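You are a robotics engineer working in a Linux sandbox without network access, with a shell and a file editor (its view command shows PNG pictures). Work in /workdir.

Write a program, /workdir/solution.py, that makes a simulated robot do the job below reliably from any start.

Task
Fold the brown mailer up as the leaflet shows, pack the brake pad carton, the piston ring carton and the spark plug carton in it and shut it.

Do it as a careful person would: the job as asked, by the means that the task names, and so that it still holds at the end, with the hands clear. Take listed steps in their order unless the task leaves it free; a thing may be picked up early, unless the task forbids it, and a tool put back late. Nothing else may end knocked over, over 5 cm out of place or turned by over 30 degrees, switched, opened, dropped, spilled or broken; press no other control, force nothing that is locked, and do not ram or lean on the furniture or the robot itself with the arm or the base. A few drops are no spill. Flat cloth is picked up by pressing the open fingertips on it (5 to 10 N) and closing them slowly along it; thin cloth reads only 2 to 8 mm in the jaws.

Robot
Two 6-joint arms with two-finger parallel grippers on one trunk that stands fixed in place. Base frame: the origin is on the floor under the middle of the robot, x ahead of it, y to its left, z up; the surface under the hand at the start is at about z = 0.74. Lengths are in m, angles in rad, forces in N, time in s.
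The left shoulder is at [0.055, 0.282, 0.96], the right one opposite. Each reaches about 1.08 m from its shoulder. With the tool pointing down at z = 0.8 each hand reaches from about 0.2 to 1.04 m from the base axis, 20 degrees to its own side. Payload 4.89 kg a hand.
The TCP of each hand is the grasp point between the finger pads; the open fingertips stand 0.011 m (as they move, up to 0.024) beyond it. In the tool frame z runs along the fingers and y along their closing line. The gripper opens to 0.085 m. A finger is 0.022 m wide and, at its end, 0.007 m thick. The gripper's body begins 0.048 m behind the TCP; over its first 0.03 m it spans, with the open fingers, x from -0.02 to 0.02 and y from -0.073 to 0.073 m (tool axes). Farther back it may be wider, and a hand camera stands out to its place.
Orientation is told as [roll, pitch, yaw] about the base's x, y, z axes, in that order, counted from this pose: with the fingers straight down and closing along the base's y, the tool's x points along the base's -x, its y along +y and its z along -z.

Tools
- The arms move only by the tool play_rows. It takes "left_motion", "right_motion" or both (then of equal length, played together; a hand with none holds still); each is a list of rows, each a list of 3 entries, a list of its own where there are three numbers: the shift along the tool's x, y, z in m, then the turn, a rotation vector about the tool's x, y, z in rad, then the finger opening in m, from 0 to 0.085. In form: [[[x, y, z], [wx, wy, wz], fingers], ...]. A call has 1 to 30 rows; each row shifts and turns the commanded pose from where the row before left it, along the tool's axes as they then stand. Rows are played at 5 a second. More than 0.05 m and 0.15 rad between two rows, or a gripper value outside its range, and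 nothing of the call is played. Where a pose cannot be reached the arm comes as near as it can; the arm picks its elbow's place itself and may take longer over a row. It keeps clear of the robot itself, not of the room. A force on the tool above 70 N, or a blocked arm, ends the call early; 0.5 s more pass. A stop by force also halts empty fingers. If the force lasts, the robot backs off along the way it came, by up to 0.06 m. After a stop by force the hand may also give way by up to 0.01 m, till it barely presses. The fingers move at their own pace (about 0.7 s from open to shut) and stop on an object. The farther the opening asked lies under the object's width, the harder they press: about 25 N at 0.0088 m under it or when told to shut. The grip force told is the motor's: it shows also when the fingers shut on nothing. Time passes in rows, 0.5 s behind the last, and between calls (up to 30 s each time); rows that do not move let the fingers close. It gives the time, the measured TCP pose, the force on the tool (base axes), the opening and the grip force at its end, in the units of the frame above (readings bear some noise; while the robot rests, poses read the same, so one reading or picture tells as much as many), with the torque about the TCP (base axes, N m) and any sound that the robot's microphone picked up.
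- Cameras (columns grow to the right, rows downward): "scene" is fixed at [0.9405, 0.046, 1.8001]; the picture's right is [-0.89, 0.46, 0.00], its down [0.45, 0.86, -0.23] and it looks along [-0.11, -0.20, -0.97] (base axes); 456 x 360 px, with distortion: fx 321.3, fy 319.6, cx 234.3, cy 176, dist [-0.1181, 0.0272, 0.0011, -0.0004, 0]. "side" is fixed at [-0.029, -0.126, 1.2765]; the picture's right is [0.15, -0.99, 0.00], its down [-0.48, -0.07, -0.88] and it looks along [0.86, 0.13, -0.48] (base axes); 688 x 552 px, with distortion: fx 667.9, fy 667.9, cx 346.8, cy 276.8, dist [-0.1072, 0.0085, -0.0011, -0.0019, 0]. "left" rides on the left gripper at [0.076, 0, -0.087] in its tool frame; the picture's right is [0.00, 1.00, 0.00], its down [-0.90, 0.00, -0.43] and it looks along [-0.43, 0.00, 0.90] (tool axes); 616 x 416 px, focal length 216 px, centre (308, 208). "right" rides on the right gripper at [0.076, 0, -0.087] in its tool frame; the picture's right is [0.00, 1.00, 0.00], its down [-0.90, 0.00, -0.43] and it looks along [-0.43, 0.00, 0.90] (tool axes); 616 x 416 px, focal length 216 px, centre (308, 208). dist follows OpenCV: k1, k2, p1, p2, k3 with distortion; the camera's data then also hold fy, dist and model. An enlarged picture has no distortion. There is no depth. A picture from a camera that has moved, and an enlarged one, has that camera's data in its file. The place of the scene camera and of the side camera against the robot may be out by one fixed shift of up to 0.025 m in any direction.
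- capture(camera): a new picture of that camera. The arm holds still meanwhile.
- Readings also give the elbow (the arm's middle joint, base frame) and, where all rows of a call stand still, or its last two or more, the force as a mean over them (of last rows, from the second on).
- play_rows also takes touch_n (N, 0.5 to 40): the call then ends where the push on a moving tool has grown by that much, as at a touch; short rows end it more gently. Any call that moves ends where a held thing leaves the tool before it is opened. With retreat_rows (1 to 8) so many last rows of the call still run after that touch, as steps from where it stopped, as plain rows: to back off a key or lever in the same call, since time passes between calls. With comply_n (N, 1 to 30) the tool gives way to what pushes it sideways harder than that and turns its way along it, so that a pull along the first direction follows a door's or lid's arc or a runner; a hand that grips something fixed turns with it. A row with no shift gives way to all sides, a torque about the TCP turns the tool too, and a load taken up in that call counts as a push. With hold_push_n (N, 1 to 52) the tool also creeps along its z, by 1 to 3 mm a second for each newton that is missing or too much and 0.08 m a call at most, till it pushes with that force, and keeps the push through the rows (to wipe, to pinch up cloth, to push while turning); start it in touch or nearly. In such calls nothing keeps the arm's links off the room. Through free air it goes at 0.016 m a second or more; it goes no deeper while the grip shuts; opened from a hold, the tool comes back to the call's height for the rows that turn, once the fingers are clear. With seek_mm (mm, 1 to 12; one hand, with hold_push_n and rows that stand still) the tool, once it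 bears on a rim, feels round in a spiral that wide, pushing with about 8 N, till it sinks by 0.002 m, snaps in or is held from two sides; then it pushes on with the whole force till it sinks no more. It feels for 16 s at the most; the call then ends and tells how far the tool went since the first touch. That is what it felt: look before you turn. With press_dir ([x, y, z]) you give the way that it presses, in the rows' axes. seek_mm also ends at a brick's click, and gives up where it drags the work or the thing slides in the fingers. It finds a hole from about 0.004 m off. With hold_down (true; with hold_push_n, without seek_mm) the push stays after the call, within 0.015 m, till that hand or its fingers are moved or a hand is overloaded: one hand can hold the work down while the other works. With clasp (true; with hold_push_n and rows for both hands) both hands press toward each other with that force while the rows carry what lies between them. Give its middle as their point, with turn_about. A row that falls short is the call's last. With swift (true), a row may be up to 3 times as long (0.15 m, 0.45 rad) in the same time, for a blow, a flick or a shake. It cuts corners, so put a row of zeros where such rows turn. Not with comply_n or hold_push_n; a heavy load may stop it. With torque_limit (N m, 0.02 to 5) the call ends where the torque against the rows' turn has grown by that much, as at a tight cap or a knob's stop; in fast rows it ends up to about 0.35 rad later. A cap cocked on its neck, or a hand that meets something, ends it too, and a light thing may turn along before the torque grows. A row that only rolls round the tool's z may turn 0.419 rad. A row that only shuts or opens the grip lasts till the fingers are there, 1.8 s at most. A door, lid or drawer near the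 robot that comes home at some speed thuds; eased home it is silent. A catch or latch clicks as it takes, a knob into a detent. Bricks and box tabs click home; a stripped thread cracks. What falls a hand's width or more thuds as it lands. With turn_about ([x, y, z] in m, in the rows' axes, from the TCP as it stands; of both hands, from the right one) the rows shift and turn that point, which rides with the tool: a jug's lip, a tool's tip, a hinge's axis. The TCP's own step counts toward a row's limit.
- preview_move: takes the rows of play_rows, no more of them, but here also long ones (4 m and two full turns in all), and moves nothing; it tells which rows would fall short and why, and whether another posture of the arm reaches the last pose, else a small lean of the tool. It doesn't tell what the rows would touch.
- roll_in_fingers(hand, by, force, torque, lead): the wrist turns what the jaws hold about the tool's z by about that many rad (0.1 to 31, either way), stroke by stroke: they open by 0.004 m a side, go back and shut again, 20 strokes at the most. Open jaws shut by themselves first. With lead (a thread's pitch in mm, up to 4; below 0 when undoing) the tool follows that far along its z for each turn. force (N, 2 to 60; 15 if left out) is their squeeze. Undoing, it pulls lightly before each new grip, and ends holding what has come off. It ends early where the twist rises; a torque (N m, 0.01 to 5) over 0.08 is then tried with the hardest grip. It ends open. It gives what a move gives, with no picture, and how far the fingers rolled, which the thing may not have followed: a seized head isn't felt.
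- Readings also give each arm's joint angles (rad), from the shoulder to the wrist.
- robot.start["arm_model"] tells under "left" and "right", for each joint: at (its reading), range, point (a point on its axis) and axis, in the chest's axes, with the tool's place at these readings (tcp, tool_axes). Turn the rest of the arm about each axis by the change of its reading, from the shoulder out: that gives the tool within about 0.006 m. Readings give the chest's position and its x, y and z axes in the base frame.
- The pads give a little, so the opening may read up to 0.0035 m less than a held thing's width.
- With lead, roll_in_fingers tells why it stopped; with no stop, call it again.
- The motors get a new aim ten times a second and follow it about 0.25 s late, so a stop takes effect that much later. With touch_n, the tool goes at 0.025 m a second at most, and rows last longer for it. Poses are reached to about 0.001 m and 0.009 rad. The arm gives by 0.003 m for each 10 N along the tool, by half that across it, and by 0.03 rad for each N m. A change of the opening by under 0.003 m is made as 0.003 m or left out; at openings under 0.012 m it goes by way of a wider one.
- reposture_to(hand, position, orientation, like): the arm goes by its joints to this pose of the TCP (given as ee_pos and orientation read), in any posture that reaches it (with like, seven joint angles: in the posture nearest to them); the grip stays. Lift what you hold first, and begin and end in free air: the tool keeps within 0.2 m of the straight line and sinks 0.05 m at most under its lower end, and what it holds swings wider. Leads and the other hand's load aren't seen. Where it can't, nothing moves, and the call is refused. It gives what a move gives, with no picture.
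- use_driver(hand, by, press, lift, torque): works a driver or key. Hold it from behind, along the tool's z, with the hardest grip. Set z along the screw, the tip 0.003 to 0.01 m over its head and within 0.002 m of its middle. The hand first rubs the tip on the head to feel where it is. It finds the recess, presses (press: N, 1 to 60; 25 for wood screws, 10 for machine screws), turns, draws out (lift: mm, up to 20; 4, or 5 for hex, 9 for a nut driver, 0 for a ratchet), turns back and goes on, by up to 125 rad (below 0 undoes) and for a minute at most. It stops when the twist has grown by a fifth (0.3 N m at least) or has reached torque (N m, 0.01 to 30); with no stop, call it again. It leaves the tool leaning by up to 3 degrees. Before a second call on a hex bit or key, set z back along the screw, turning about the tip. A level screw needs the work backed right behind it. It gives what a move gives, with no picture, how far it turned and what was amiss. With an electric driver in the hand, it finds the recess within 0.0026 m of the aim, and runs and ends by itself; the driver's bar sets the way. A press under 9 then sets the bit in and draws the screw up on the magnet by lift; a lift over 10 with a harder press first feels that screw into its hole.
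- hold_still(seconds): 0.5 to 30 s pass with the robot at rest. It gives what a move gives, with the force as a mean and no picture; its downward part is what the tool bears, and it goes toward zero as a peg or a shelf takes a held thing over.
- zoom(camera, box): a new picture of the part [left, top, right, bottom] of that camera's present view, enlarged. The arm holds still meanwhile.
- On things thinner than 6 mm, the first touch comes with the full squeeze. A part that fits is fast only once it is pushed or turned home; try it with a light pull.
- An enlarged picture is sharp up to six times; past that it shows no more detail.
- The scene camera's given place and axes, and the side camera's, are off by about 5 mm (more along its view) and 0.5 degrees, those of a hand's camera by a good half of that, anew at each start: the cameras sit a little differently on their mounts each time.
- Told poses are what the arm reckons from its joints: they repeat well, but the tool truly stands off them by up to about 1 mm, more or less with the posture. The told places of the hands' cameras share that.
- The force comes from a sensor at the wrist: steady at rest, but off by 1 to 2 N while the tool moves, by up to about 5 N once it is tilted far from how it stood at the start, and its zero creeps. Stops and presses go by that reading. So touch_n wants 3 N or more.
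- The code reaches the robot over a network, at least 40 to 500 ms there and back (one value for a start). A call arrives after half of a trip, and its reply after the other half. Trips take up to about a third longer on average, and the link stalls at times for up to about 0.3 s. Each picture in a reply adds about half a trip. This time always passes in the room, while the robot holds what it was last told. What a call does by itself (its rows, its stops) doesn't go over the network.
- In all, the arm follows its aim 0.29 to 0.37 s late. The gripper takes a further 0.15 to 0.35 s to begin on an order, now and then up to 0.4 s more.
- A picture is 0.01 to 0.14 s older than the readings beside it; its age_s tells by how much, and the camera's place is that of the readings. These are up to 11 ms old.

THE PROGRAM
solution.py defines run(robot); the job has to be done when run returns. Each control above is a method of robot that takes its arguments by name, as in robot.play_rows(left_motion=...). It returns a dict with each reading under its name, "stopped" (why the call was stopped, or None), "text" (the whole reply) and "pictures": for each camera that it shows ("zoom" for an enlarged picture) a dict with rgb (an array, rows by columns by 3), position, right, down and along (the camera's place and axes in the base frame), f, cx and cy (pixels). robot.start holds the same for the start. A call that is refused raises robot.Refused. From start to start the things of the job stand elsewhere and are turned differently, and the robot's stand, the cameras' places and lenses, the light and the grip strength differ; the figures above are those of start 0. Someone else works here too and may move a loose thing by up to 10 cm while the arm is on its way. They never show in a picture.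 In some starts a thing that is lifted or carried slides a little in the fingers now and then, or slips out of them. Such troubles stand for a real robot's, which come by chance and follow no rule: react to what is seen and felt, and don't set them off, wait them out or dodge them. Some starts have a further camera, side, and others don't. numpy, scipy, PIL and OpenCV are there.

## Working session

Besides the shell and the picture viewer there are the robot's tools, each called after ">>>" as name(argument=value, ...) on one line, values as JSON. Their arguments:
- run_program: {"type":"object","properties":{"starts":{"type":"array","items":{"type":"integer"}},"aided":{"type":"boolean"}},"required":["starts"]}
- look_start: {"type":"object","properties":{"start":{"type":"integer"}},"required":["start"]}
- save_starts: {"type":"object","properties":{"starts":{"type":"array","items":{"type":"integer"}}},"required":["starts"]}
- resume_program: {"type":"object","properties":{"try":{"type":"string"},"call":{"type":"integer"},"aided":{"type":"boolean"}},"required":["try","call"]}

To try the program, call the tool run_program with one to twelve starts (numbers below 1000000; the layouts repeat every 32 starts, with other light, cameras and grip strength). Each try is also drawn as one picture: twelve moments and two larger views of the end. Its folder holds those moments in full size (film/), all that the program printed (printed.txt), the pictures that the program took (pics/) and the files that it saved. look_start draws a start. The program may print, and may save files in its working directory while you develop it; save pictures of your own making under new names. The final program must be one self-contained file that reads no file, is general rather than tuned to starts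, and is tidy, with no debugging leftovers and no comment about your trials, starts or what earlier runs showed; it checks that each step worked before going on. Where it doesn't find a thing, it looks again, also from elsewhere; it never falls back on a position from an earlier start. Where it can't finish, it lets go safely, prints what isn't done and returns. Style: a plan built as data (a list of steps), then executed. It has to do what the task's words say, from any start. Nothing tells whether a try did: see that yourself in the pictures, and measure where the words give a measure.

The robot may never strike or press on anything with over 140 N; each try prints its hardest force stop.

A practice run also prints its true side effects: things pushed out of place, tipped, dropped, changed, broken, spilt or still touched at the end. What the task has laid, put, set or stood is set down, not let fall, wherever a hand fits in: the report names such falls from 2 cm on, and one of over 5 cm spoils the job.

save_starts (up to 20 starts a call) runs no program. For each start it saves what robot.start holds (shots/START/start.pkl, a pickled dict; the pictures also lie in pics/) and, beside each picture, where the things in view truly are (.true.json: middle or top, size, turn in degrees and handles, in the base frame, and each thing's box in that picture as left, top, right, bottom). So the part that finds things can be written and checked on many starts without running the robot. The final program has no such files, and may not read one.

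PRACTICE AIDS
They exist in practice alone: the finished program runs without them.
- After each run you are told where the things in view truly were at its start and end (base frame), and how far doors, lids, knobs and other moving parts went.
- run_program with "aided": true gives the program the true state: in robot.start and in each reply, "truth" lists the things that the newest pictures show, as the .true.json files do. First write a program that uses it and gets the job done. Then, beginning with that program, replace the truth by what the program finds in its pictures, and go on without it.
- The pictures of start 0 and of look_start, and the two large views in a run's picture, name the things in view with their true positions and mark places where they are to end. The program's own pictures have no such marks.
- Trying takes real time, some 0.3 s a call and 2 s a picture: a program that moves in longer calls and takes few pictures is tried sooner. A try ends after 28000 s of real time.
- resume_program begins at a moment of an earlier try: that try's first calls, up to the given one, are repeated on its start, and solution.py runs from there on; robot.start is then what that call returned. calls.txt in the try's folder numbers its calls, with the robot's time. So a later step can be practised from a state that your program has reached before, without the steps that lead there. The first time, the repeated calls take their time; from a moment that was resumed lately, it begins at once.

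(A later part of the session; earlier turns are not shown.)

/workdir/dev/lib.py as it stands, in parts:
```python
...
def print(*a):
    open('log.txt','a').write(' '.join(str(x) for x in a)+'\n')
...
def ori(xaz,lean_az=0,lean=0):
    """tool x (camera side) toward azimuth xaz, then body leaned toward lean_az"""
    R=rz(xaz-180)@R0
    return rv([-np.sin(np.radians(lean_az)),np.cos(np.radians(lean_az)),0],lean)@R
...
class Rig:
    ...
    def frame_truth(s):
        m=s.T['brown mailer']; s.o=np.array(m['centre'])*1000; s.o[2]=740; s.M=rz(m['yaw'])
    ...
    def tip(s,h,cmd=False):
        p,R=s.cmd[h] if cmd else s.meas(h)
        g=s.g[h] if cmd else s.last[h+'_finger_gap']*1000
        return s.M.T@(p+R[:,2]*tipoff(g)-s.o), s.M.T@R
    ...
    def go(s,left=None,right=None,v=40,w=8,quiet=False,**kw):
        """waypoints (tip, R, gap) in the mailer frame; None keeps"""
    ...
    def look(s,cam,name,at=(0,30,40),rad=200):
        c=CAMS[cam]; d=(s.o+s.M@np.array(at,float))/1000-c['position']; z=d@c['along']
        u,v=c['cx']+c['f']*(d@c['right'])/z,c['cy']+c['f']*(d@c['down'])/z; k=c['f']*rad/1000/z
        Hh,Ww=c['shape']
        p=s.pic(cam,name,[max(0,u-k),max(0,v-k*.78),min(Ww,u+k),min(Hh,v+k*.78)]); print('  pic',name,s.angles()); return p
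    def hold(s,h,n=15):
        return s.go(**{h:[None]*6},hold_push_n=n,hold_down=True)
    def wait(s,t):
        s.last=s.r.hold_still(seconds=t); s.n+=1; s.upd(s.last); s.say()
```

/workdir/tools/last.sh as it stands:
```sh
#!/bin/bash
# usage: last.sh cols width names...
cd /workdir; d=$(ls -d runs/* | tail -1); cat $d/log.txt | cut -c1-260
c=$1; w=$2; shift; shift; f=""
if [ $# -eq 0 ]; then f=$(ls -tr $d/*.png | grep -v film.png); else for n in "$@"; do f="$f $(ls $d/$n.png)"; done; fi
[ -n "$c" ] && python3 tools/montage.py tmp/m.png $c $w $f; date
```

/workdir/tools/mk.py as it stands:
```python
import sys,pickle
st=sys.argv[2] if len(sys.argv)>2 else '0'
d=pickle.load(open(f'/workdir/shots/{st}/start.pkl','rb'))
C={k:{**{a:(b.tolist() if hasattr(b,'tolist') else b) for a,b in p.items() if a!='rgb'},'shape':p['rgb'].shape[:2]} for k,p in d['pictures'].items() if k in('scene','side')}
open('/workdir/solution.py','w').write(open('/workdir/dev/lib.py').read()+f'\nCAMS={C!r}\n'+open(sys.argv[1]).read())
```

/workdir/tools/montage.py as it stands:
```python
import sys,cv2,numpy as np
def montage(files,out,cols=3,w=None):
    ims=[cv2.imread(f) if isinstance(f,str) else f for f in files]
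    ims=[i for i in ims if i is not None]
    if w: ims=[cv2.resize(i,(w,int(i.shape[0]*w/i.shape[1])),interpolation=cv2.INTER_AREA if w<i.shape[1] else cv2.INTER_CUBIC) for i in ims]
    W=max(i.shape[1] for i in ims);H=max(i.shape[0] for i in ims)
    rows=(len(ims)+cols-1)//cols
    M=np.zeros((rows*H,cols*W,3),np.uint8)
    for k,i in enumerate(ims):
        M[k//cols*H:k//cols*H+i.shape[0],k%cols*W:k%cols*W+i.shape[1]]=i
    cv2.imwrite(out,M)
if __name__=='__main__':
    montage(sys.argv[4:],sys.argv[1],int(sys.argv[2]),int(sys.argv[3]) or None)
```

```bash
cd /workdir && cat >> dev/lib.py <<'E'
def corners(R,G):
    return np.array([R@np.array([x,sy*(G/2+y),0]) for x in(-11,11) for sy in(-1,1) for y in(0,7)])
E
cat > dev/e3.py <<'E'
def run(robot):
    g=Rig(robot); g.frame_truth()
    RL=ori(90,135,0)
    g.go(left=([-20,150,120],ori(90,90,15),85),right=([50,-150,100],ori(-45),0))
    g.go(left=([-20,45,8],))
    g.go(left=[None]*6,hold_push_n=30,hold_down=True,press_dir=list(g.cmd['left'][1].T@[0,0,-1]))
    V=[('xface0',ori(-90),0),('corner',ori(-45),0),('yface0',ori(0),0),('yface-10',ori(0,90,8),0),('open0',ori(0),30),('open5',ori(0,-90,5),40)]
    for name,RR,G in V:
        print(name)
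        if name=='open0': RR=ori(0,-90,3); G=60
        c=corners(RR,G)
        if G: c=c[c[:,1]<0]
        off=-np.array([0,c[:,1].max(),c[:,2].min()])
        g.go(right=[(off+[50,-122,30],RR,G),None,None,(off+[50,-120,3],)],quiet=True)
        g.go(right=(off+[50,-120,-5],),v=1,touch_n=3,quiet=True)
        z=(g.tip('right',True)[0]-off)[2]; print('z',z)
        dy=(g.M.T@(np.array(g.T['brown mailer']['centre'])*1000-g.o))[1]
        g.go(right=[(off+[50,-107+dy,z],),None,None],v=1.5)
        def arc(a,r): a=np.radians(a); return (off+[50,-59+dy-r*np.cos(a),z+(r+3)*np.sin(a)],)
        g.go(right=[arc(3,48),None,None],v=1)
        g.go(right=[arc(8,48),None,None],v=1)
        g.go(right=[arc(15,48),None,None],v=1)
        g.look('side',name,(50,-100,20),60)
        g.go(right=[(off+[50,-125,14],),None,None],v=5)
        if g.T['front wall']['now']>1.5:
            g.go(right=[([50,-130,40],ori(-45),0),([50,-100,40],),([50,-100,10],),([50,-100,2],),None,None,([50,-100,30],)],v=15)
E
sed -i 's/e\[:150\]/e[:90]/' dev/lib.py; python3 tools/mk.py dev/e3.py 13
```

```text
(no output)
```

>>> run_program(starts=[13], aided=true)

```text
start 13: the program ran to its end; ended at 107 s after 51 calls; force stops 0; side effects: mailer is still touched; picture: runs/009_start13/film.png
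truly, at the start (base frame, m): brown mailer middle [0.77, -0.047, 0.741], turned -45.0 degrees; brake pad carton middle [0.56, 0.174, 0.751], turned -88.0 degrees; brown mailer inside top [0.773, -0.044, 0.743], turned -45.0 degrees; piston ring carton middle [0.737, 0.234, 0.749], turned 24.0 degrees; spark plug carton middle [0.96, -0.347, 0.752], turned -93.0 degrees; brown mailer right front ear middle [0.796, -0.192, 0.741], turned to -0.0 degrees (shut 90.0, open 0.0); brown mailer front wall middle [0.71, -0.107, 0.741], turned to 0.0 degrees (shut 90.0, open 0.0); brown mailer left inner wall middle [0.64, 0.084, 0.741], turned to 0.0 degrees (shut 90.0, open 0.0); brown mailer left wall top middle [0.661, 0.063, 0.741], turned to 0.0 degrees (shut 90.0, open 0.0); brown mailer left back ear middle [0.745, 0.098, 0.741], turned to 0.0 degrees (shut 90.0, open 0.0); brown mailer left outer wall middle [0.682, 0.042, 0.741], turned to -0.0 degrees (shut 90.0, open 0.0); brown mailer left front ear middle [0.625, -0.021, 0.741], turned to -0.0 degrees (shut 90.0, open 0.0); brown mailer right outer wall middle [0.859, -0.135, 0.741], turned to -0.0 degrees (shut 90.0, open 0.0); brown mailer left lid wing middle [0.817, 0.149, 0.741], turned to 0.0 degrees (shut 90.0, open 0.0); brown mailer right wall top middle [0.88, -0.157, 0.741], turned to 0.0 degrees (shut 90.0, open 0.0); brown mailer right inner wall middle [0.9, -0.177, 0.741], turned to 0.0 degrees (shut 90.0, open 0.0)
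truly, at the end (base frame, m): brown mailer middle [0.775, -0.046, 0.742], turned -44.0 degrees; brake pad carton middle [0.56, 0.174, 0.751], turned -88.0 degrees; brown mailer inside top [0.778, -0.043, 0.743], turned -44.0 degrees; piston ring carton middle [0.737, 0.234, 0.749], turned 24.0 degrees; spark plug carton middle [0.96, -0.347, 0.752], turned -93.0 degrees; brown mailer back wall middle [0.835, 0.016, 0.742], turned to 0.3 degrees (shut 90.0, open 0.0); brown mailer front wall middle [0.716, -0.107, 0.742], turned to 0.8 degrees (shut 90.0, open 0.0); brown mailer right front ear middle [0.803, -0.19, 0.742], turned to -0.1 degrees (shut 90.0, open 0.0); brown mailer left back ear middle [0.747, 0.099, 0.742], turned to 0.1 degrees (shut 90.0, open 0.0); brown mailer left outer wall middle [0.685, 0.041, 0.742], turned to 0.6 degrees (shut 90.0, open 0.0); brown mailer lid middle [0.893, 0.076, 0.742], turned to 0.2 degrees (shut 90.0, open 0.0); brown mailer right outer wall middle [0.865, -0.133, 0.742], turned to 0.2 degrees (shut 90.0, open 0.0); brown mailer left wall top middle [0.664, 0.062, 0.742], turned to -0.0 degrees (shut 90.0, open 0.0); brown mailer right back ear middle [0.921, -0.069, 0.742], turned to 0.0 degrees (shut 90.0, open 0.0); brown mailer left lid wing middle [0.818, 0.151, 0.742], turned to -0.0 degrees (shut 90.0, open 0.0); brown mailer right wall top middle [0.886, -0.153, 0.742], turned to -0.0 degrees (shut 90.0, open 0.0)
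truly, parts that move: brown mailer right front ear turns from 90 (shut) to 0 (open) degrees: -0 at the start, -0.1 to -0 on the way, -0.1 at the end; brown mailer front wall turns from 90 (shut) to 0 (open) degrees: 0 at the start, -0.1 to 4 on the way, 0.8 at the end; brown mailer left inner wall turns from 90 (shut) to 0 (open) degrees: 0 at the start, 0 to 0 on the way, 0 at the end; brown mailer left wall top turns from 90 (shut) to 0 (open) degrees: 0 at the start, 0 to 0 on the way, -0 at the end; brown mailer left back ear turns from 90 (shut) to 0 (open) degrees: 0 at the start, 0 to 0.1 on the way, 0.1 at the end; brown mailer left outer wall turns from 90 (shut) to 0 (open) degrees: -0 at the start, -0 to 0.9 on the way, 0.6 at the end; brown mailer left front ear turns from 90 (shut) to 0 (open) degrees: -0 at the start, -0 to -0 on the way, -0 at the end; brown mailer right outer wall turns from 90 (shut) to 0 (open) degrees: -0 at the start, -0 to 0.5 on the way, 0.2 at the end
```

```bash
cd /workdir && tools/last.sh 3 450
```

```text
#1 t4 L -20.1,150.1,120.3 F -0,0,-0 g85 R 49.4,-149.2,99.3 F 1,-0,0 g0 |  @(0,0,1) -45 tilt0
#2 t6 L -19.6,45.5,9.5 F -1,1,-0 g85 R 49.3,-149.6,99.6 F 0,-1,1 g0 |  @(0,0,1) -45 tilt0
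#3 t8 L -19.4,45.2,5.3 F -9,-5,29 g86 R 49.2,-150.5,100.1 F 1,-0,1 g0 |  @(0,0,2) -45 tilt0
xface0
   >> ['stopped in row 5 (right hand): the force on the tool changed by as much as was asked; the ']
z -0.39999999999997726
#6 t16 L -18.8,46.6,5.3 F -5,-2,29 g86 R 51.2,-120.7,-0.1 F 3,-11,4 g0 ERR1,-3,0 |  @(1,1,2) -45 tilt0
#7 t18 L -18.7,47.0,5.2 F -5,-2,29 g86 R 51.3,-120.2,0.9 F 4,-9,-0 g0 ERR1,-3,-1 |  @(1,2,2) -45 tilt0
#8 t20 L -18.8,47.0,5.3 F -5,-1,29 g86 R 51.8,-119.8,5.3 F 2,-9,-1 g0 ERR2,-3,-1 | F=1 B=2 @(1,3,3) -45 tilt1
#9 t22 L -18.7,47.5,5.3 F -5,0,29 g86 R 51.7,-118.7,12.2 F 4,-12,-1 g0 ERR2,-3,-1 | F=3 B=3 @(1,3,5) -44 tilt3
  pic xface0 F=3 B=3 @(1,3,5) -44 tilt3
#11 t25 L -18.7,47.4,5.2 F -4,-0,29 g86 R 50.3,-135.6,14.3 F -0,-0,-0 g0 | F=1 @(1,3,2) -44 tilt0
corner
   >> ['stopped in row 6 (right hand): the force on the tool changed by as much as was asked; the ']
z -0.1999999999999318
#14 t33 L -18.5,47.5,5.1 F -6,0,30 g86 R 50.2,-119.3,-0.1 F 2,-8,3 g0 | F=1 @(1,3,2) -45 tilt0
#15 t34 L -18.4,47.6,5.0 F -6,0,30 g86 ERR1,2,-0 R 50.2,-119.2,1.4 F 3,-7,-0 g0 ERR0,-2,-1 | F=1 @(1,3,2) -45 tilt1
#16 t36 L -18.4,47.7,5.1 F -6,1,30 g86 ERR1,2,-0 R 50.2,-118.9,5.6 F 3,-7,-1 g0 ERR0,-2,-1 | F=2 B=2 @(1,3,3) -45 tilt2
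#17 t39 L -18.4,47.8,5.2 F -3,1,30 g86 ERR1,3,-0 R 50.4,-118.1,12.2 F 3,-8,-1 g0 ERR0,-3,-1 | F=3 B=4 @(1,3,5) -45 tilt4
  pic corner F=3 B=4 @(1,3,5) -45 tilt4
#19 t41 L -18.4,47.7,5.0 F -3,0,30 g86 ERR1,2,-0 R 50.2,-137.7,14.1 F 1,-0,0 g0 | F=1 @(1,3,2) -45 tilt0
yface0
   >> ['stopped in row 6 (right hand): the force on the tool changed by as much as was asked; the ']
z -0.1999999999999318
#22 t49 L -18.4,47.7,5.0 F -3,0,29 g86 ERR1,2,-0 R 50.1,-113.8,-0.3 F 0,-8,2 g0 ERR0,-3,-0 | F=1 @(1,3,2) -45 tilt0
#23 t51 L -18.4,47.8,5.0 F -3,0,30 g86 ERR1,3,-0 R 50.0,-113.8,1.5 F 2,-5,-1 g0 ERR0,-3,-1 | F=1 @(1,3,2) -45 tilt1
#24 t53 L -18.3,47.9,5.1 F -3,1,30 g86 ERR1,3,-0 R 50.2,-113.3,5.6 F 2,-7,-1 g0 ERR0,-3,-1 | F=2 B=2 @(2,4,3) -45 tilt2
#25 t56 L -18.3,48.0,5.2 F -3,1,30 g86 ERR1,3,-0 R 50.4,-112.9,11.9 F 3,-7,-1 g0 ERR0,-3,-1 | F=3 B=4 @(2,4,5) -44 tilt4
  pic yface0 F=3 B=4 @(2,4,5) -44 tilt4
#27 t58 L -18.4,48.0,5.0 F -3,1,30 g86 ERR1,3,-0 R 50.0,-131.7,14.2 F 1,0,-0 g0 | F=1 @(2,4,2) -45 tilt0
yface-10
   >> ['stopped in row 6 (right hand): the force on the tool changed by as much as was asked; the ']
z -0.9377257771406188
#30 t65 L -18.4,48.0,5.0 F -2,1,30 g86 ERR1,3,-0 R 49.9,-113.7,0.3 F -0,-10,4 g0 ERR-0,-3,0 | F=1 @(2,4,2) -45 tilt0
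#31 t67 L -18.3,48.2,5.0 F -3,1,30 g86 ERR1,3,-0 R 50.1,-113.3,1.2 F -0,-7,-1 g0 ERR0,-3,-2 |  @(2,4,2) -44 tilt0
#32 t69 L -18.1,48.3,5.1 F -3,2,30 g86 ERR1,3,-0 R 50.5,-112.7,5.1 F 3,-10,-0 g0 ERR1,-3,-2 | F=2 B=1 @(2,4,3) -44 tilt1
#33 t72 L -18.2,48.5,5.2 F -3,2,30 g86 ERR1,3,-0 R 50.5,-112.1,11.9 F 3,-10,-1 g0 ERR0,-3,-1 | F=3 B=3 @(2,4,5) -44 tilt3
  pic yface-10 F=3 B=3 @(2,4,5) -44 tilt3
#35 t74 L -18.1,48.3,5.1 F -3,2,30 g86 ERR1,3,-0 R 49.6,-131.1,15.1 F 0,0,-0 g0 |  @(2,4,2) -44 tilt0
open0
   >> ['stopped in row 6 (right hand): the force on the tool changed by as much as was asked; the ']
z 0.8883750399532762
#38 t81 L -18.2,48.3,5.1 F -3,2,30 g86 ERR1,3,-0 R 49.7,-75.9,2.3 F -1,-10,3 g62 ERR-0,-2,-1 |  @(2,4,2) -44 tilt0
   >> ['stopped in row 4 (right hand): the held thing left the tool; the commanded pose is now the']
#39 t83 L -18.1,48.3,5.1 F -3,2,30 g86 ERR1,3,-0 R 49.9,-76.8,2.7 F 2,-3,0 g60 | F=1 @(2,4,2) -44 tilt0
#40 t86 L -18.1,48.7,5.1 F -3,3,30 g86 ERR1,3,-0 R 50.3,-75.2,9.4 F 2,-11,-1 g62 | F=2 B=2 @(3,4,3) -44 tilt2
#41 t88 L -18.1,48.9,5.2 F -3,3,30 g86 ERR1,4,-0 R 50.5,-74.5,16.5 F 3,-11,0 g62 ERR0,-3,0 | F=4 B=4 @(2,5,6) -44 tilt4
  pic open0 F=4 B=4 @(2,5,6) -44 tilt4
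#43 t91 L -18.1,48.7,5.1 F -2,3,30 g86 ERR1,3,-0 R 50.1,-94.2,17.0 F 1,0,0 g60 |  @(3,4,2) -44 tilt0
open5
   >> ['stopped in row 6 (right hand): the force on the tool changed by as much as was asked; the ']
z 0.6293699972223004
#46 t98 L -18.0,48.6,5.0 F -3,3,30 g86 ERR1,3,-0 R 50.0,-85.3,2.7 F 1,-10,1 g42 |  @(3,4,2) -44 tilt0
#47 t100 L -17.9,48.8,5.0 F -3,4,30 g86 ERR1,4,-0 R 50.3,-85.2,4.9 F 4,-9,-0 g42 ERR0,-2,-1 | F=1 @(3,4,2) -44 tilt0
#48 t102 L -17.8,49.1,5.0 F -2,4,30 g86 ERR2,4,-0 R 50.4,-84.7,9.9 F 4,-12,-1 g42 | F=3 B=2 @(3,4,3) -44 tilt2
#49 t104 L -17.8,49.3,5.1 F -3,4,30 g86 ERR2,4,-0 R 50.4,-84.1,16.0 F 3,-11,-1 g42 ERR0,-3,-0 | F=4 B=3 @(2,5,5) -44 tilt3
  pic open5 F=4 B=3 @(2,5,5) -44 tilt3
#51 t106 L -17.8,49.1,4.9 F -3,4,30 g86 ERR2,4,-0 R 49.6,-104.8,17.1 F 1,-0,0 g40 |  @(3,4,2) -44 tilt0
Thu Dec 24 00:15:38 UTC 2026
```

View /workdir/tmp/m.png

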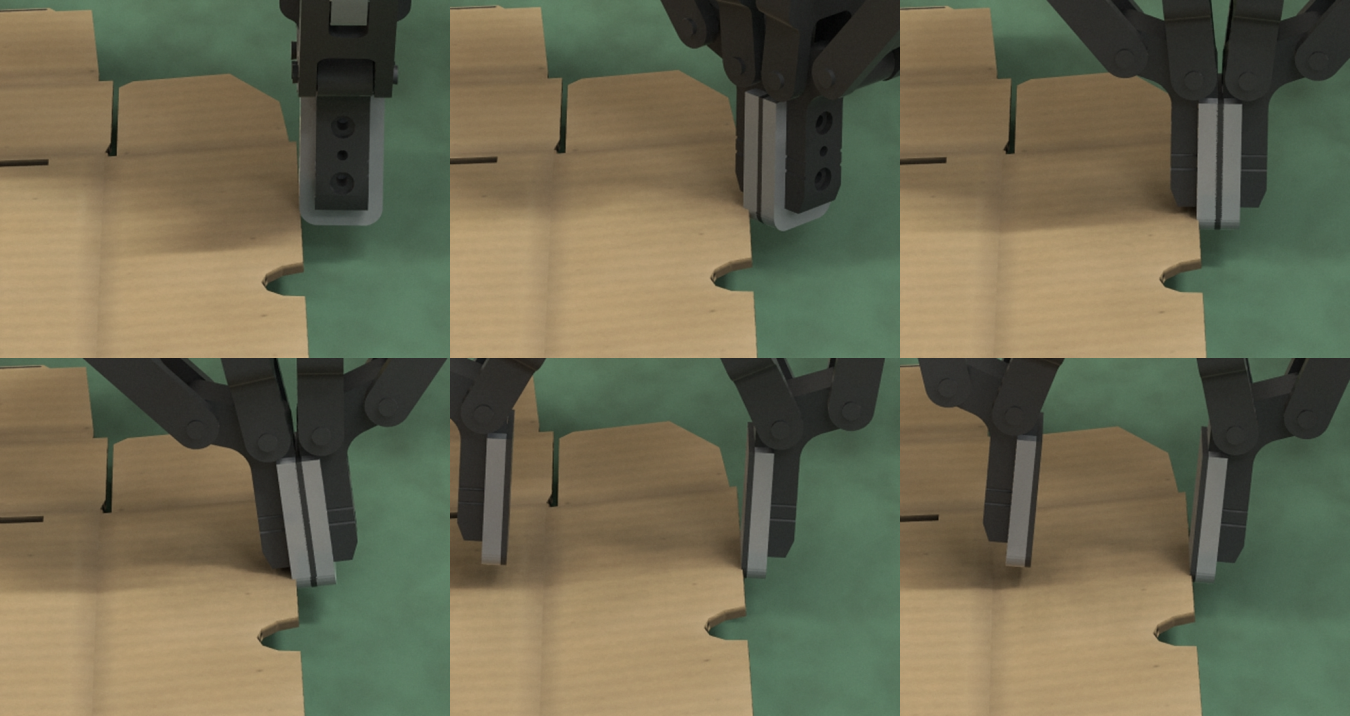

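```bash
cd /workdir && cat > dev/e4.py <<'E'
def run(robot):
    g=Rig(robot); g.frame_truth()
    RR=ori(-90)
    g.go(left=([-75,-25,100],ori(180,160,10),0),right=([65,-130,100],RR,0))
    g.go(left=([-75,-25,7],),right=([65,-130,3],))
    g.go(left=[None]*6,hold_push_n=30,hold_down=True,press_dir=list(g.cmd['left'][1].T@[0,0,-1]))
    off=np.array([0,-11,0])
    g.go(right=([65,-130,-5],),v=1,touch_n=3,quiet=True)
    z=g.tip('right',True)[0][2]+.3
    def arc(a,r): a=np.radians(a); return (off+[65,-59-r*np.cos(a),z+r*np.sin(a)],)
    g.go(right=[arc(0,49.5),None,None],v=1.5)
    for a0,a1 in ((0,10),(10,20),(20,40),(40,60)):
        g.go(right=[arc(a,49.5) for a in range(a0+2,a1+1,2)]+[None]*3,v=3)
    g.look('side','a',(0,-60,30),130)
    def fl(a): return (off+[65,-60.5-(53*np.cos(np.radians(a)) if a<90 else 40/np.tan(np.radians(a))),41.5],)
    g.go(right=[fl(0),None,None],v=5)
    for a in (75,90,105,120,135):
        g.go(right=[fl(a),None,None,None],v=5)
        if a==135: g.look('side','b',(0,-60,30),130)
        g.go(right=[fl(20),None,None],v=8)
    g.look('side','c',(0,-60,30),130)
    g.wait(10); g.wait(20)
E
python3 tools/mk.py dev/e4.py 13
```

```text
(no output)
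```

>>> run_program(starts=[13], aided=true)

```text
start 13: the program ran to its end; ended at 92 s after 25 calls; force stops 0; side effects: mailer is still touched; picture: runs/010_start13/film.png
truly, at the start (base frame, m): brown mailer middle [0.77, -0.047, 0.741], turned -45.0 degrees; brake pad carton middle [0.56, 0.174, 0.751], turned -88.0 degrees; brown mailer inside top [0.773, -0.044, 0.743], turned -45.0 degrees; piston ring carton middle [0.737, 0.234, 0.749], turned 24.0 degrees; spark plug carton middle [0.96, -0.347, 0.752], turned -93.0 degrees; brown mailer right front ear middle [0.796, -0.192, 0.741], turned to -0.0 degrees (shut 90.0, open 0.0); brown mailer front wall middle [0.71, -0.107, 0.741], turned to 0.0 degrees (shut 90.0, open 0.0); brown mailer left inner wall middle [0.64, 0.084, 0.741], turned to 0.0 degrees (shut 90.0, open 0.0); brown mailer left wall top middle [0.661, 0.063, 0.741], turned to 0.0 degrees (shut 90.0, open 0.0); brown mailer left back ear middle [0.745, 0.098, 0.741], turned to 0.0 degrees (shut 90.0, open 0.0); brown mailer left outer wall middle [0.682, 0.042, 0.741], turned to -0.0 degrees (shut 90.0, open 0.0); brown mailer left front ear middle [0.625, -0.021, 0.741], turned to -0.0 degrees (shut 90.0, open 0.0); brown mailer right outer wall middle [0.859, -0.135, 0.741], turned to -0.0 degrees (shut 90.0, open 0.0); brown mailer left lid wing middle [0.817, 0.149, 0.741], turned to 0.0 degrees (shut 90.0, open 0.0); brown mailer right wall top middle [0.88, -0.157, 0.741], turned to 0.0 degrees (shut 90.0, open 0.0); brown mailer right inner wall middle [0.9, -0.177, 0.741], turned to 0.0 degrees (shut 90.0, open 0.0)
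truly, at the end (base frame, m): brown mailer middle [0.773, -0.046, 0.741], turned -44.0 degrees; brake pad carton middle [0.56, 0.174, 0.751], turned -88.0 degrees; brown mailer inside top [0.775, -0.044, 0.743], turned -44.0 degrees; piston ring carton middle [0.737, 0.234, 0.749], turned 24.0 degrees; spark plug carton middle [0.96, -0.347, 0.752], turned -93.0 degrees; brown mailer left outer wall middle [0.683, 0.041, 0.742], turned to 0.1 degrees (shut 90.0, open 0.0); brown mailer left front ear middle [0.627, -0.022, 0.742], turned to 0.0 degrees (shut 90.0, open 0.0); brown mailer left wall top middle [0.662, 0.062, 0.742], turned to -0.0 degrees (shut 90.0, open 0.0); brown mailer right front ear middle [0.8, -0.191, 0.742], turned to -0.0 degrees (shut 90.0, open 0.0); brown mailer front wall middle [0.713, -0.107, 0.742], turned to 0.7 degrees (shut 90.0, open 0.0); brown mailer left inner wall middle [0.641, 0.082, 0.742], turned to -0.0 degrees (shut 90.0, open 0.0); brown mailer left back ear middle [0.745, 0.098, 0.742], turned to 0.0 degrees (shut 90.0, open 0.0); brown mailer back wall middle [0.833, 0.015, 0.742], turned to -0.0 degrees (shut 90.0, open 0.0); brown mailer right outer wall middle [0.862, -0.134, 0.742], turned to -0.0 degrees (shut 90.0, open 0.0); brown mailer right wall top middle [0.883, -0.155, 0.742], turned to -0.0 degrees (shut 90.0, open 0.0); brown mailer right inner wall middle [0.904, -0.175, 0.742], turned to -0.0 degrees (shut 90.0, open 0.0)
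truly, parts that move: brown mailer right front ear turns from 90 (shut) to 0 (open) degrees: -0 at the start, -0 to -0 on the way, -0 at the end; brown mailer front wall turns from 90 (shut) to 0 (open) degrees: 0 at the start, 0 to 4.6 on the way, 0.7 at the end; brown mailer left inner wall turns from 90 (shut) to 0 (open) degrees: 0 at the start, 0 to 0 on the way, -0 at the end; brown mailer left wall top turns from 90 (shut) to 0 (open) degrees: 0 at the start, 0 to 0 on the way, -0 at the end; brown mailer left back ear turns from 90 (shut) to 0 (open) degrees: 0 at the start, 0 to 0 on the way, 0 at the end; brown mailer left outer wall turns from 90 (shut) to 0 (open) degrees: -0 at the start, -0 to 0.1 on the way, 0.1 at the end; brown mailer left front ear turns from 90 (shut) to 0 (open) degrees: -0 at the start, -0 to -0 on the way, 0 at the end; brown mailer right outer wall turns from 90 (shut) to 0 (open) degrees: -0 at the start, -0 to -0 on the way, -0 at the end
```

```bash
cd /workdir && tools/last.sh 3 450
```

```text
#1 t3 L -74.8,-24.4,100.1 F -1,1,-0 g0 R 64.9,-129.9,99.3 F -0,0,0 g0 |  @(0,0,1) -45 tilt0
#2 t4 L -74.7,-24.6,7.6 F -1,0,0 g0 R 65.3,-129.6,3.3 F 1,-0,0 g0 |  @(0,0,1) -45 tilt0
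#3 t6 L -74.6,-24.6,4.3 F -8,-3,30 g0 R 64.5,-130.4,3.9 F 0,-0,0 g0 |  @(0,0,1) -45 tilt0
   >> ['stopped in row 7 (right hand): the force on the tool changed by as much as was asked; the ']
#5 t11 L -74.2,-24.3,4.3 F -6,-2,30 g0 R 65.3,-120.9,-0.1 F 2,-4,2 g0 |  @(-0,1,1) -45 tilt0
#6 t13 L -74.1,-24.3,4.4 F -6,-1,30 g0 R 64.2,-120.0,6.6 F 1,-3,-0 g0 | F=5 @(1,2,1) -44 tilt0
#7 t16 L -74.0,-24.2,4.4 F -6,-2,30 g0 R 64.9,-116.3,16.2 F 0,0,0 g0 |  @(1,2,1) -44 tilt0
#8 t20 L -73.9,-24.2,4.4 F -5,-1,30 g0 R 64.5,-107.9,30.4 F 0,-1,-0 g0 |  @(1,2,1) -44 tilt0
#9 t23 L -73.9,-24.2,4.4 F -5,-1,29 g0 R 65.0,-94.9,41.8 F 1,0,-1 g0 |  @(1,2,1) -44 tilt0
  pic a  @(1,2,1) -44 tilt0
#11 t26 L -73.8,-24.2,4.4 F -5,-1,29 g0 R 64.9,-124.7,40.0 F 1,0,-0 g0 |  @(1,2,1) -44 tilt0
#12 t29 L -73.8,-24.2,4.4 F -5,-1,30 g0 R 65.1,-85.7,40.7 F 1,-0,-0 g0 |  @(1,2,1) -44 tilt0
#13 t31 L -73.6,-24.1,4.4 F -5,-1,29 g0 R 65.0,-121.7,40.6 F 0,0,-0 g0 |  @(1,2,1) -44 tilt0
#14 t34 L -73.6,-24.2,4.4 F -4,-1,29 g0 R 64.6,-71.8,40.9 F 1,-0,-0 g0 |  @(1,2,1) -44 tilt0
#15 t37 L -73.6,-24.1,4.4 F -4,-1,29 g0 R 65.0,-121.4,40.5 F 1,-0,0 g0 |  @(1,2,1) -44 tilt0
#16 t41 L -73.5,-24.2,4.4 F -4,-1,29 g0 R 64.8,-59.8,40.3 F 1,-0,0 g0 |  @(1,2,1) -44 tilt0
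#17 t43 L -73.5,-24.1,4.4 F -4,-1,29 g0 R 65.0,-121.3,40.5 F 2,0,0 g0 |  @(1,2,1) -44 tilt0
#18 t48 L -73.4,-24.2,4.3 F -4,-1,29 g0 R 65.1,-47.5,40.6 F 1,-1,-0 g0 |  @(1,2,1) -44 tilt0
#19 t51 L -73.4,-24.2,4.3 F -4,-1,29 g0 R 65.1,-120.7,40.4 F 0,-0,0 g0 |  @(1,2,1) -44 tilt0
#20 t56 L -73.4,-24.1,4.3 F -3,-1,29 g0 R 64.7,-30.5,40.5 F 0,-0,0 g0 |  @(1,2,1) -44 tilt0
  pic b  @(1,2,1) -44 tilt0
#22 t60 L -73.3,-24.2,4.3 F -3,-1,29 g0 R 64.9,-120.5,40.6 F 1,0,-0 g0 |  @(1,2,1) -44 tilt0
  pic c  @(1,2,1) -44 tilt0
#24 t71 L -73.2,-24.1,4.3 F -3,-1,29 g0 R 64.8,-120.4,40.5 F 1,0,-0 g0 |  @(1,3,1) -44 tilt0
#25 t92 L -73.1,-24.1,4.4 F -2,-1,29 g0 R 64.9,-120.3,40.5 F 1,0,-1 g0 |  @(1,3,1) -44 tilt0
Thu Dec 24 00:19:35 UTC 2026
```

View /workdir/tmp/m.png

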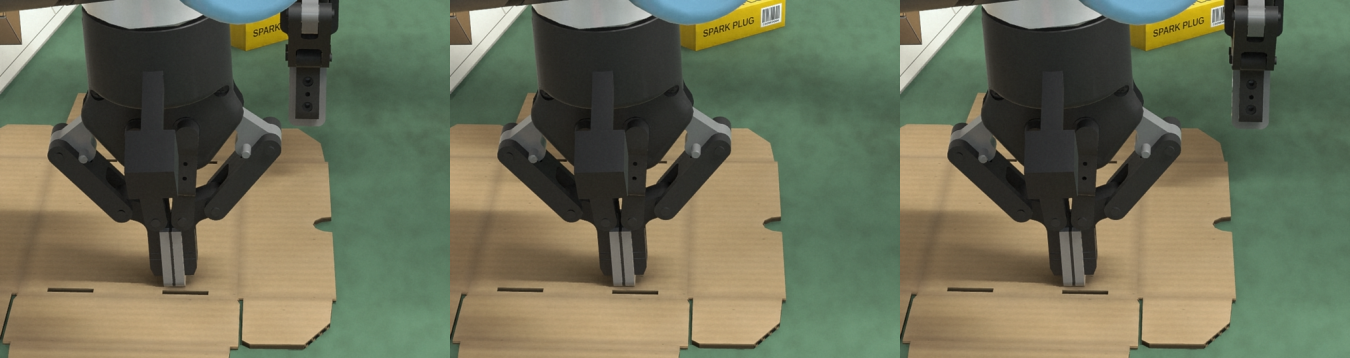

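```bash
cd /workdir && python3 - <<'E'
s=open('dev/lib.py').read()
s=s.replace("hold_push_n=n,hold_down=True)","hold_push_n=n,hold_down=True,press_dir=list(s.cmd[h][1].T@[0,0,-1]))")
s+='''
def low(p,R,G):
    """waypoint with the tip centre over p[:2] and the lowest corner at p[2]"""
    return (np.array(p,float)-[0,0,corners(R,G)[:,2].min()],R,G)
def at(p,R,G,local):
    """waypoint that puts a point of the hand (tool axes, from the tip centre) at p"""
    return (np.array(p,float)-R@np.array(local,float),R,G)
'''
open('dev/lib.py','w').write(s)
E
cat > dev/e4.py <<'E'
def run(robot):
    g=Rig(robot); g.frame_truth()
    RL=ori(90,90,25); X=20
    def W(y,z,lean): return at([X,y,z],ori(0,-90,lean),0,[0,-7,0])
    g.go(left=low([-20,5,100],RL,85),right=W(-125,100,0))
    g.go(left=low([-20,5,5],RL,85),right=W(-120,3,0))
    g.hold('left',30)
    g.go(right=W(-120,-5,0),v=1,touch_n=3,quiet=True)
    z=g.tip('right',True)[0][2]+.3
    def arc(a,r): b=np.radians(a); return W(-59-r*np.cos(b),z+r*np.sin(b),min(a*1.5,40))
    g.go(right=[arc(0,47)]+[arc(a,47-a/20) for a in range(3,46,3)]+[None]*3,v=4)
    g.look('side','a',(0,-60,30),130)
    g.go(right=[arc(a,45) for a in (35,25,15)]+[None]*3,v=10)
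    def fl(a): 
        b=np.radians(a); return W(-59-45*np.cos(b)-1.5*np.sin(b),1.5+45*np.sin(b)-1.5*np.cos(b),40)
    for a in (60,75,90,105,120,135):
        g.go(right=[fl(x) for x in range(30,a+1,15)]+[None,None,None],v=8)
        if a==135: g.look('side','b',(0,-60,30),130)
        g.go(right=[fl(x) for x in range(a,20,-15)]+[None,None],v=12)
    g.look('side','c',(0,-60,30),130)
    g.wait(10); g.wait(20)
E
python3 tools/mk.py dev/e4.py 13
```

```text
(no output)
```

>>> run_program(starts=[13], aided=true)

```text
start 13: the program ran to its end; ended at 84 s after 23 calls; force stops 0; side effects: mailer is still touched; picture: runs/011_start13/film.png
truly, at the start (base frame, m): brown mailer middle [0.77, -0.047, 0.741], turned -45.0 degrees; brake pad carton middle [0.56, 0.174, 0.751], turned -88.0 degrees; brown mailer inside top [0.773, -0.044, 0.743], turned -45.0 degrees; piston ring carton middle [0.737, 0.234, 0.749], turned 24.0 degrees; spark plug carton middle [0.96, -0.347, 0.752], turned -93.0 degrees; brown mailer right front ear middle [0.796, -0.192, 0.741], turned to -0.0 degrees (shut 90.0, open 0.0); brown mailer front wall middle [0.71, -0.107, 0.741], turned to 0.0 degrees (shut 90.0, open 0.0); brown mailer left inner wall middle [0.64, 0.084, 0.741], turned to 0.0 degrees (shut 90.0, open 0.0); brown mailer left wall top middle [0.661, 0.063, 0.741], turned to 0.0 degrees (shut 90.0, open 0.0); brown mailer left back ear middle [0.745, 0.098, 0.741], turned to 0.0 degrees (shut 90.0, open 0.0); brown mailer left outer wall middle [0.682, 0.042, 0.741], turned to -0.0 degrees (shut 90.0, open 0.0); brown mailer left front ear middle [0.625, -0.021, 0.741], turned to -0.0 degrees (shut 90.0, open 0.0); brown mailer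 right outer wall middle [0.859, -0.135, 0.741], turned to -0.0 degrees (shut 90.0, open 0.0); brown mailer left lid wing middle [0.817, 0.149, 0.741], turned to 0.0 degrees (shut 90.0, open 0.0); brown mailer right wall top middle [0.88, -0.157, 0.741], turned to 0.0 degrees (shut 90.0, open 0.0); brown mailer right inner wall middle [0.9, -0.177, 0.741], turned to 0.0 degrees (shut 90.0, open 0.0)
truly, at the end (base frame, m): brown mailer middle [0.773, -0.046, 0.741], turned -45.0 degrees; brake pad carton middle [0.56, 0.174, 0.751], turned -88.0 degrees; brown mailer inside top [0.776, -0.044, 0.743], turned -45.0 degrees; piston ring carton middle [0.737, 0.234, 0.749], turned 24.0 degrees; spark plug carton middle [0.96, -0.347, 0.752], turned -93.0 degrees; brown mailer front wall middle [0.713, -0.107, 0.742], turned to 0.2 degrees (shut 90.0, open 0.0); brown mailer back wall middle [0.833, 0.015, 0.741], turned to 0.0 degrees (shut 90.0, open 0.0); brown mailer left outer wall middle [0.684, 0.041, 0.742], turned to 0.1 degrees (shut 90.0, open 0.0); brown mailer right front ear middle [0.8, -0.191, 0.742], turned to -0.0 degrees (shut 90.0, open 0.0); brown mailer left back ear middle [0.746, 0.098, 0.742], turned to 0.0 degrees (shut 90.0, open 0.0); brown mailer left wall top middle [0.662, 0.062, 0.742], turned to -0.0 degrees (shut 90.0, open 0.0); brown mailer left front ear middle [0.628, -0.022, 0.742], turned to 0.0 degrees (shut 90.0, open 0.0); brown mailer right outer wall middle [0.862, -0.134, 0.742], turned to 0.2 degrees (shut 90.0, open 0.0); brown mailer right back ear middle [0.918, -0.071, 0.742], turned to 0.0 degrees (shut 90.0, open 0.0); brown mailer lid middle [0.892, 0.074, 0.742], turned to -0.0 degrees (shut 90.0, open 0.0); brown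 mailer left inner wall middle [0.642, 0.083, 0.742], turned to -0.0 degrees (shut 90.0, open 0.0)
truly, parts that move: brown mailer right front ear turns from 90 (shut) to 0 (open) degrees: -0 at the start, -0 to -0 on the way, -0 at the end; brown mailer front wall turns from 90 (shut) to 0 (open) degrees: 0 at the start, 0 to 0.2 on the way, 0.2 at the end; brown mailer left inner wall turns from 90 (shut) to 0 (open) degrees: 0 at the start, 0 to 0 on the way, -0 at the end; brown mailer left wall top turns from 90 (shut) to 0 (open) degrees: 0 at the start, 0 to 0 on the way, -0 at the end; brown mailer left back ear turns from 90 (shut) to 0 (open) degrees: 0 at the start, 0 to 0 on the way, 0 at the end; brown mailer left outer wall turns from 90 (shut) to 0 (open) degrees: -0 at the start, -0 to 0.1 on the way, 0.1 at the end; brown mailer left front ear turns from 90 (shut) to 0 (open) degrees: -0 at the start, -0 to -0 on the way, 0 at the end; brown mailer right outer wall turns from 90 (shut) to 0 (open) degrees: -0 at the start, -0 to 0.3 on the way, 0.2 at the end
```

```bash
cd /workdir && tools/last.sh 3 450
```

```text
#1 t4 L -19.6,5.0,105.4 F -1,0,-0 g85 R 18.8,-131.7,99.4 F 1,-0,1 g0 |  @(0,0,1) -45 tilt0
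#2 t6 L -19.3,5.4,10.2 F -2,1,0 g85 R 20.2,-126.6,2.8 F 0,-0,0 g0 |  @(0,0,1) -45 tilt0
#3 t8 L -19.1,5.2,7.1 F -10,-5,30 g86 R 19.4,-127.7,3.0 F 0,-0,1 g0 |  @(0,0,1) -45 tilt0
   >> ['stopped in row 6 (right hand): the force on the tool changed by as much as was asked; the ']
#5 t15 L -18.5,6.3,6.7 F -6,-1,29 g86 R 19.6,-95.7,26.9 F 3,-1,0 g0 |  @(1,2,1) -45 tilt0
  pic a  @(1,2,1) -45 tilt0
#7 t18 L -18.3,6.3,6.7 F -5,-2,29 g86 R 19.5,-109.2,8.4 F 2,-0,0 g0 |  @(1,2,1) -45 tilt0
#8 t21 L -18.4,6.3,6.7 F -5,-1,29 g86 R 19.5,-88.3,34.9 F 3,-2,0 g0 |  @(1,2,1) -45 tilt0
#9 t22 L -18.4,6.3,6.7 F -5,-1,29 g86 R 19.6,-103.8,17.8 F 3,-1,0 g0 |  @(1,2,1) -45 tilt0
#10 t25 L -18.3,6.4,6.7 F -5,-1,29 g86 R 19.9,-77.9,39.4 F 3,-2,0 g0 |  @(1,2,1) -45 tilt0
#11 t27 L -18.3,6.4,6.7 F -5,-1,28 g86 R 20.1,-104.2,17.8 F 4,-1,0 g0 |  @(1,2,1) -45 tilt0
#12 t30 L -18.2,6.3,6.7 F -4,-1,29 g86 R 19.4,-65.2,41.8 F 4,-1,1 g0 |  @(1,2,1) -45 tilt0
#13 t32 L -18.2,6.4,6.7 F -5,-1,28 g86 R 20.1,-103.9,18.0 F 4,-1,1 g0 |  @(1,2,1) -45 tilt0
#14 t36 L -18.2,6.4,6.7 F -4,-1,29 g86 R 19.7,-54.1,40.3 F 3,-2,0 g0 |  @(1,2,1) -45 tilt0
#15 t38 L -18.2,6.4,6.7 F -4,-1,29 g86 R 19.2,-103.5,17.8 F 3,-1,0 g0 |  @(1,2,1) -45 tilt0
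#16 t42 L -18.1,6.4,6.7 F -4,-1,28 g86 R 19.6,-42.3,36.5 F 3,-1,0 g0 |  @(1,2,1) -45 tilt0
#17 t45 L -18.1,6.4,6.7 F -4,-1,28 g86 R 19.3,-103.1,18.2 F 4,-1,1 g0 |  @(1,2,1) -45 tilt0
#18 t49 L -18.1,6.4,6.7 F -4,-1,28 g86 R 19.1,-32.5,29.5 F 3,-2,-0 g0 |  @(1,3,1) -45 tilt0
  pic b  @(1,3,1) -45 tilt0
#20 t52 L -18.1,6.4,6.7 F -4,-1,28 g86 R 19.4,-103.5,18.4 F 3,-1,0 g0 |  @(1,3,1) -45 tilt0
  pic c  @(1,3,1) -45 tilt0
#22 t63 L -18.0,6.5,6.7 F -4,-1,28 g86 R 19.4,-103.5,18.4 F 3,-1,1 g0 |  @(1,3,1) -45 tilt0
#23 t84 L -18.0,6.5,6.7 F -4,-1,28 g86 R 19.4,-103.5,18.4 F 3,-1,1 g0 |  @(1,3,1) -45 tilt0
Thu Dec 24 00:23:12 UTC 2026
```

View /workdir/tmp/m.png

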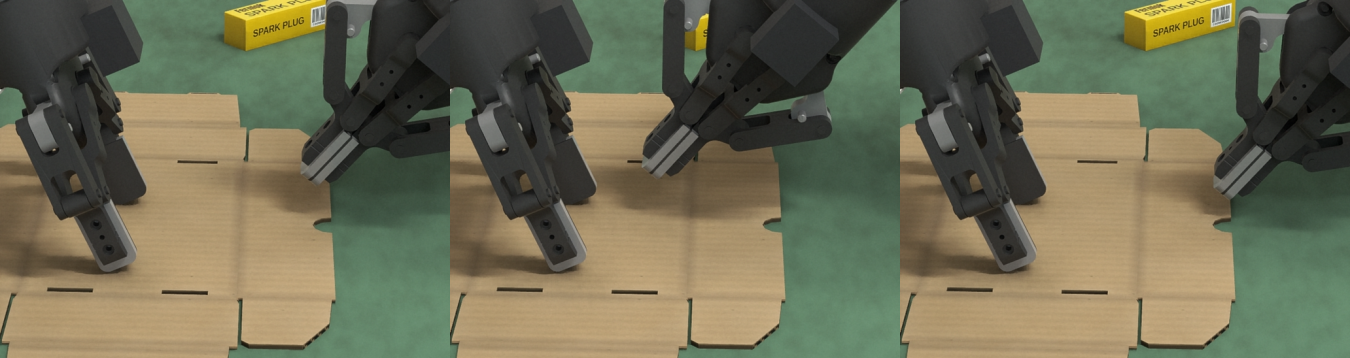

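```bash
cd /workdir && cat > dev/e4.py <<'E'
def run(robot):
    g=Rig(robot); g.frame_truth()
    RL=ori(90,90,25); X=28
    def W(y,z,lean): return at([X,y,z],ori(-90,-90,lean),0,[-11,0,0])
    g.go(left=[low([0,5,100],RL,85),low([0,5,5],RL,85)],right=[W(-125,100,0),W(-118,2,0)])
    g.hold('left',35)
    g.go(right=W(-118,-5,0),v=1,touch_n=3,quiet=True)
    z=g.tip('right',True)[0][2]+.1
    def arc(a,r): b=np.radians(a); return W(-59-r*np.cos(b),z+r*np.sin(b),np.clip((a-5)*1.3,0,40))
    g.go(right=[arc(0,45),None,None],v=4)
    g.go(right=[arc(a,45) for a in range(2,11,2)]+[None],v=4)
    g.go(right=[arc(a,45) for a in range(13,26,3)]+[None],v=4)
    g.go(right=[arc(a,45) for a in range(30,46,5)]+[None]*3,v=4)
    g.look('side','a',(0,-60,30),130)
    if g.T['front wall']['now']<10: return
    g.go(right=[arc(a,45) for a in (35,25,18)]+[W(-125,15,40)],v=10)
    def fl(a): 
        b=np.radians(a); return W(-59-45*np.cos(b)-1.5*np.sin(b),1.5+45*np.sin(b)-1.5*np.cos(b),40)
    for a in (60,90,105,120,135):
        g.go(right=[fl(x) for x in range(15,a+1,15)]+[None,None,None],v=12)
        if a==135: g.look('side','b',(0,-60,30),130)
        g.go(right=[fl(x) for x in range(a,20,-15)]+[W(-125,15,40)],v=25)
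        if g.T['front wall']['now']<3: return
    g.look('side','c',(0,-60,30),130)
    g.wait(10)
E
python3 tools/mk.py dev/e4.py 13
```

```text
(no output)
```

>>> run_program(starts=[13], aided=true)

```text
start 13: the program ran to its end; ended at 57 s after 22 calls; force stops 0; side effects: mailer is still touched; picture: runs/012_start13/film.png
truly, at the start (base frame, m): brown mailer middle [0.77, -0.047, 0.741], turned -45.0 degrees; brake pad carton middle [0.56, 0.174, 0.751], turned -88.0 degrees; brown mailer inside top [0.773, -0.044, 0.743], turned -45.0 degrees; piston ring carton middle [0.737, 0.234, 0.749], turned 24.0 degrees; spark plug carton middle [0.96, -0.347, 0.752], turned -93.0 degrees; brown mailer right front ear middle [0.796, -0.192, 0.741], turned to -0.0 degrees (shut 90.0, open 0.0); brown mailer front wall middle [0.71, -0.107, 0.741], turned to 0.0 degrees (shut 90.0, open 0.0); brown mailer left inner wall middle [0.64, 0.084, 0.741], turned to 0.0 degrees (shut 90.0, open 0.0); brown mailer left wall top middle [0.661, 0.063, 0.741], turned to 0.0 degrees (shut 90.0, open 0.0); brown mailer left back ear middle [0.745, 0.098, 0.741], turned to 0.0 degrees (shut 90.0, open 0.0); brown mailer left outer wall middle [0.682, 0.042, 0.741], turned to -0.0 degrees (shut 90.0, open 0.0); brown mailer left front ear middle [0.625, -0.021, 0.741], turned to -0.0 degrees (shut 90.0, open 0.0); brown mailer right outer wall middle [0.859, -0.135, 0.741], turned to -0.0 degrees (shut 90.0, open 0.0); brown mailer left lid wing middle [0.817, 0.149, 0.741], turned to 0.0 degrees (shut 90.0, open 0.0); brown mailer right wall top middle [0.88, -0.157, 0.741], turned to 0.0 degrees (shut 90.0, open 0.0); brown mailer right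 inner wall middle [0.9, -0.177, 0.741], turned to 0.0 degrees (shut 90.0, open 0.0)
truly, at the end (base frame, m): brown mailer middle [0.774, -0.045, 0.741], turned -45.0 degrees; brake pad carton middle [0.56, 0.174, 0.751], turned -88.0 degrees; brown mailer inside top [0.777, -0.042, 0.743], turned -45.0 degrees; piston ring carton middle [0.737, 0.234, 0.749], turned 24.0 degrees; spark plug carton middle [0.96, -0.347, 0.752], turned -93.0 degrees; brown mailer back wall middle [0.834, 0.016, 0.741], turned to 0.0 degrees (shut 90.0, open 0.0); brown mailer front wall middle [0.726, -0.094, 0.766], turned to 68.4 degrees (shut 90.0, open 0.0); brown mailer right outer wall middle [0.863, -0.133, 0.742], turned to 0.1 degrees (shut 90.0, open 0.0); brown mailer left outer wall middle [0.685, 0.043, 0.742], turned to 0.2 degrees (shut 90.0, open 0.0); brown mailer right front ear middle [0.813, -0.179, 0.765], turned to 0.0 degrees (shut 90.0, open 0.0); brown mailer right back ear middle [0.92, -0.07, 0.742], turned to 0.1 degrees (shut 90.0, open 0.0); brown mailer left back ear middle [0.747, 0.1, 0.742], turned to 0.0 degrees (shut 90.0, open 0.0); brown mailer left front ear middle [0.64, -0.009, 0.765], turned to 0.0 degrees (shut 90.0, open 0.0); brown mailer right wall top middle [0.885, -0.154, 0.742], turned to -0.0 degrees (shut 90.0, open 0.0); brown mailer left wall top middle [0.664, 0.064, 0.742], turned to -0.0 degrees (shut 90.0, open 0.0); brown mailer lid middle [0.893, 0.076, 0.742], turned to -0.0 degrees (shut 90.0, open 0.0)
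truly, parts that move: brown mailer right front ear turns from 90 (shut) to 0 (open) degrees: -0 at the start, -0 to -0 on the way, 0 at the end; brown mailer front wall turns from 90 (shut) to 0 (open) degrees: 0 at the start, 0 to 129.5 on the way, 68.4 at the end; brown mailer left inner wall turns from 90 (shut) to 0 (open) degrees: 0 at the start, 0 to 0 on the way, 0 at the end; brown mailer left wall top turns from 90 (shut) to 0 (open) degrees: 0 at the start, 0 to 0 on the way, -0 at the end; brown mailer left back ear turns from 90 (shut) to 0 (open) degrees: 0 at the start, 0 to 0 on the way, 0 at the end; brown mailer left outer wall turns from 90 (shut) to 0 (open) degrees: -0 at the start, -0 to 0.2 on the way, 0.2 at the end; brown mailer left front ear turns from 90 (shut) to 0 (open) degrees: -0 at the start, -0 to -0 on the way, 0 at the end; brown mailer right outer wall turns from 90 (shut) to 0 (open) degrees: -0 at the start, -0 to 0.1 on the way, 0.1 at the end
```

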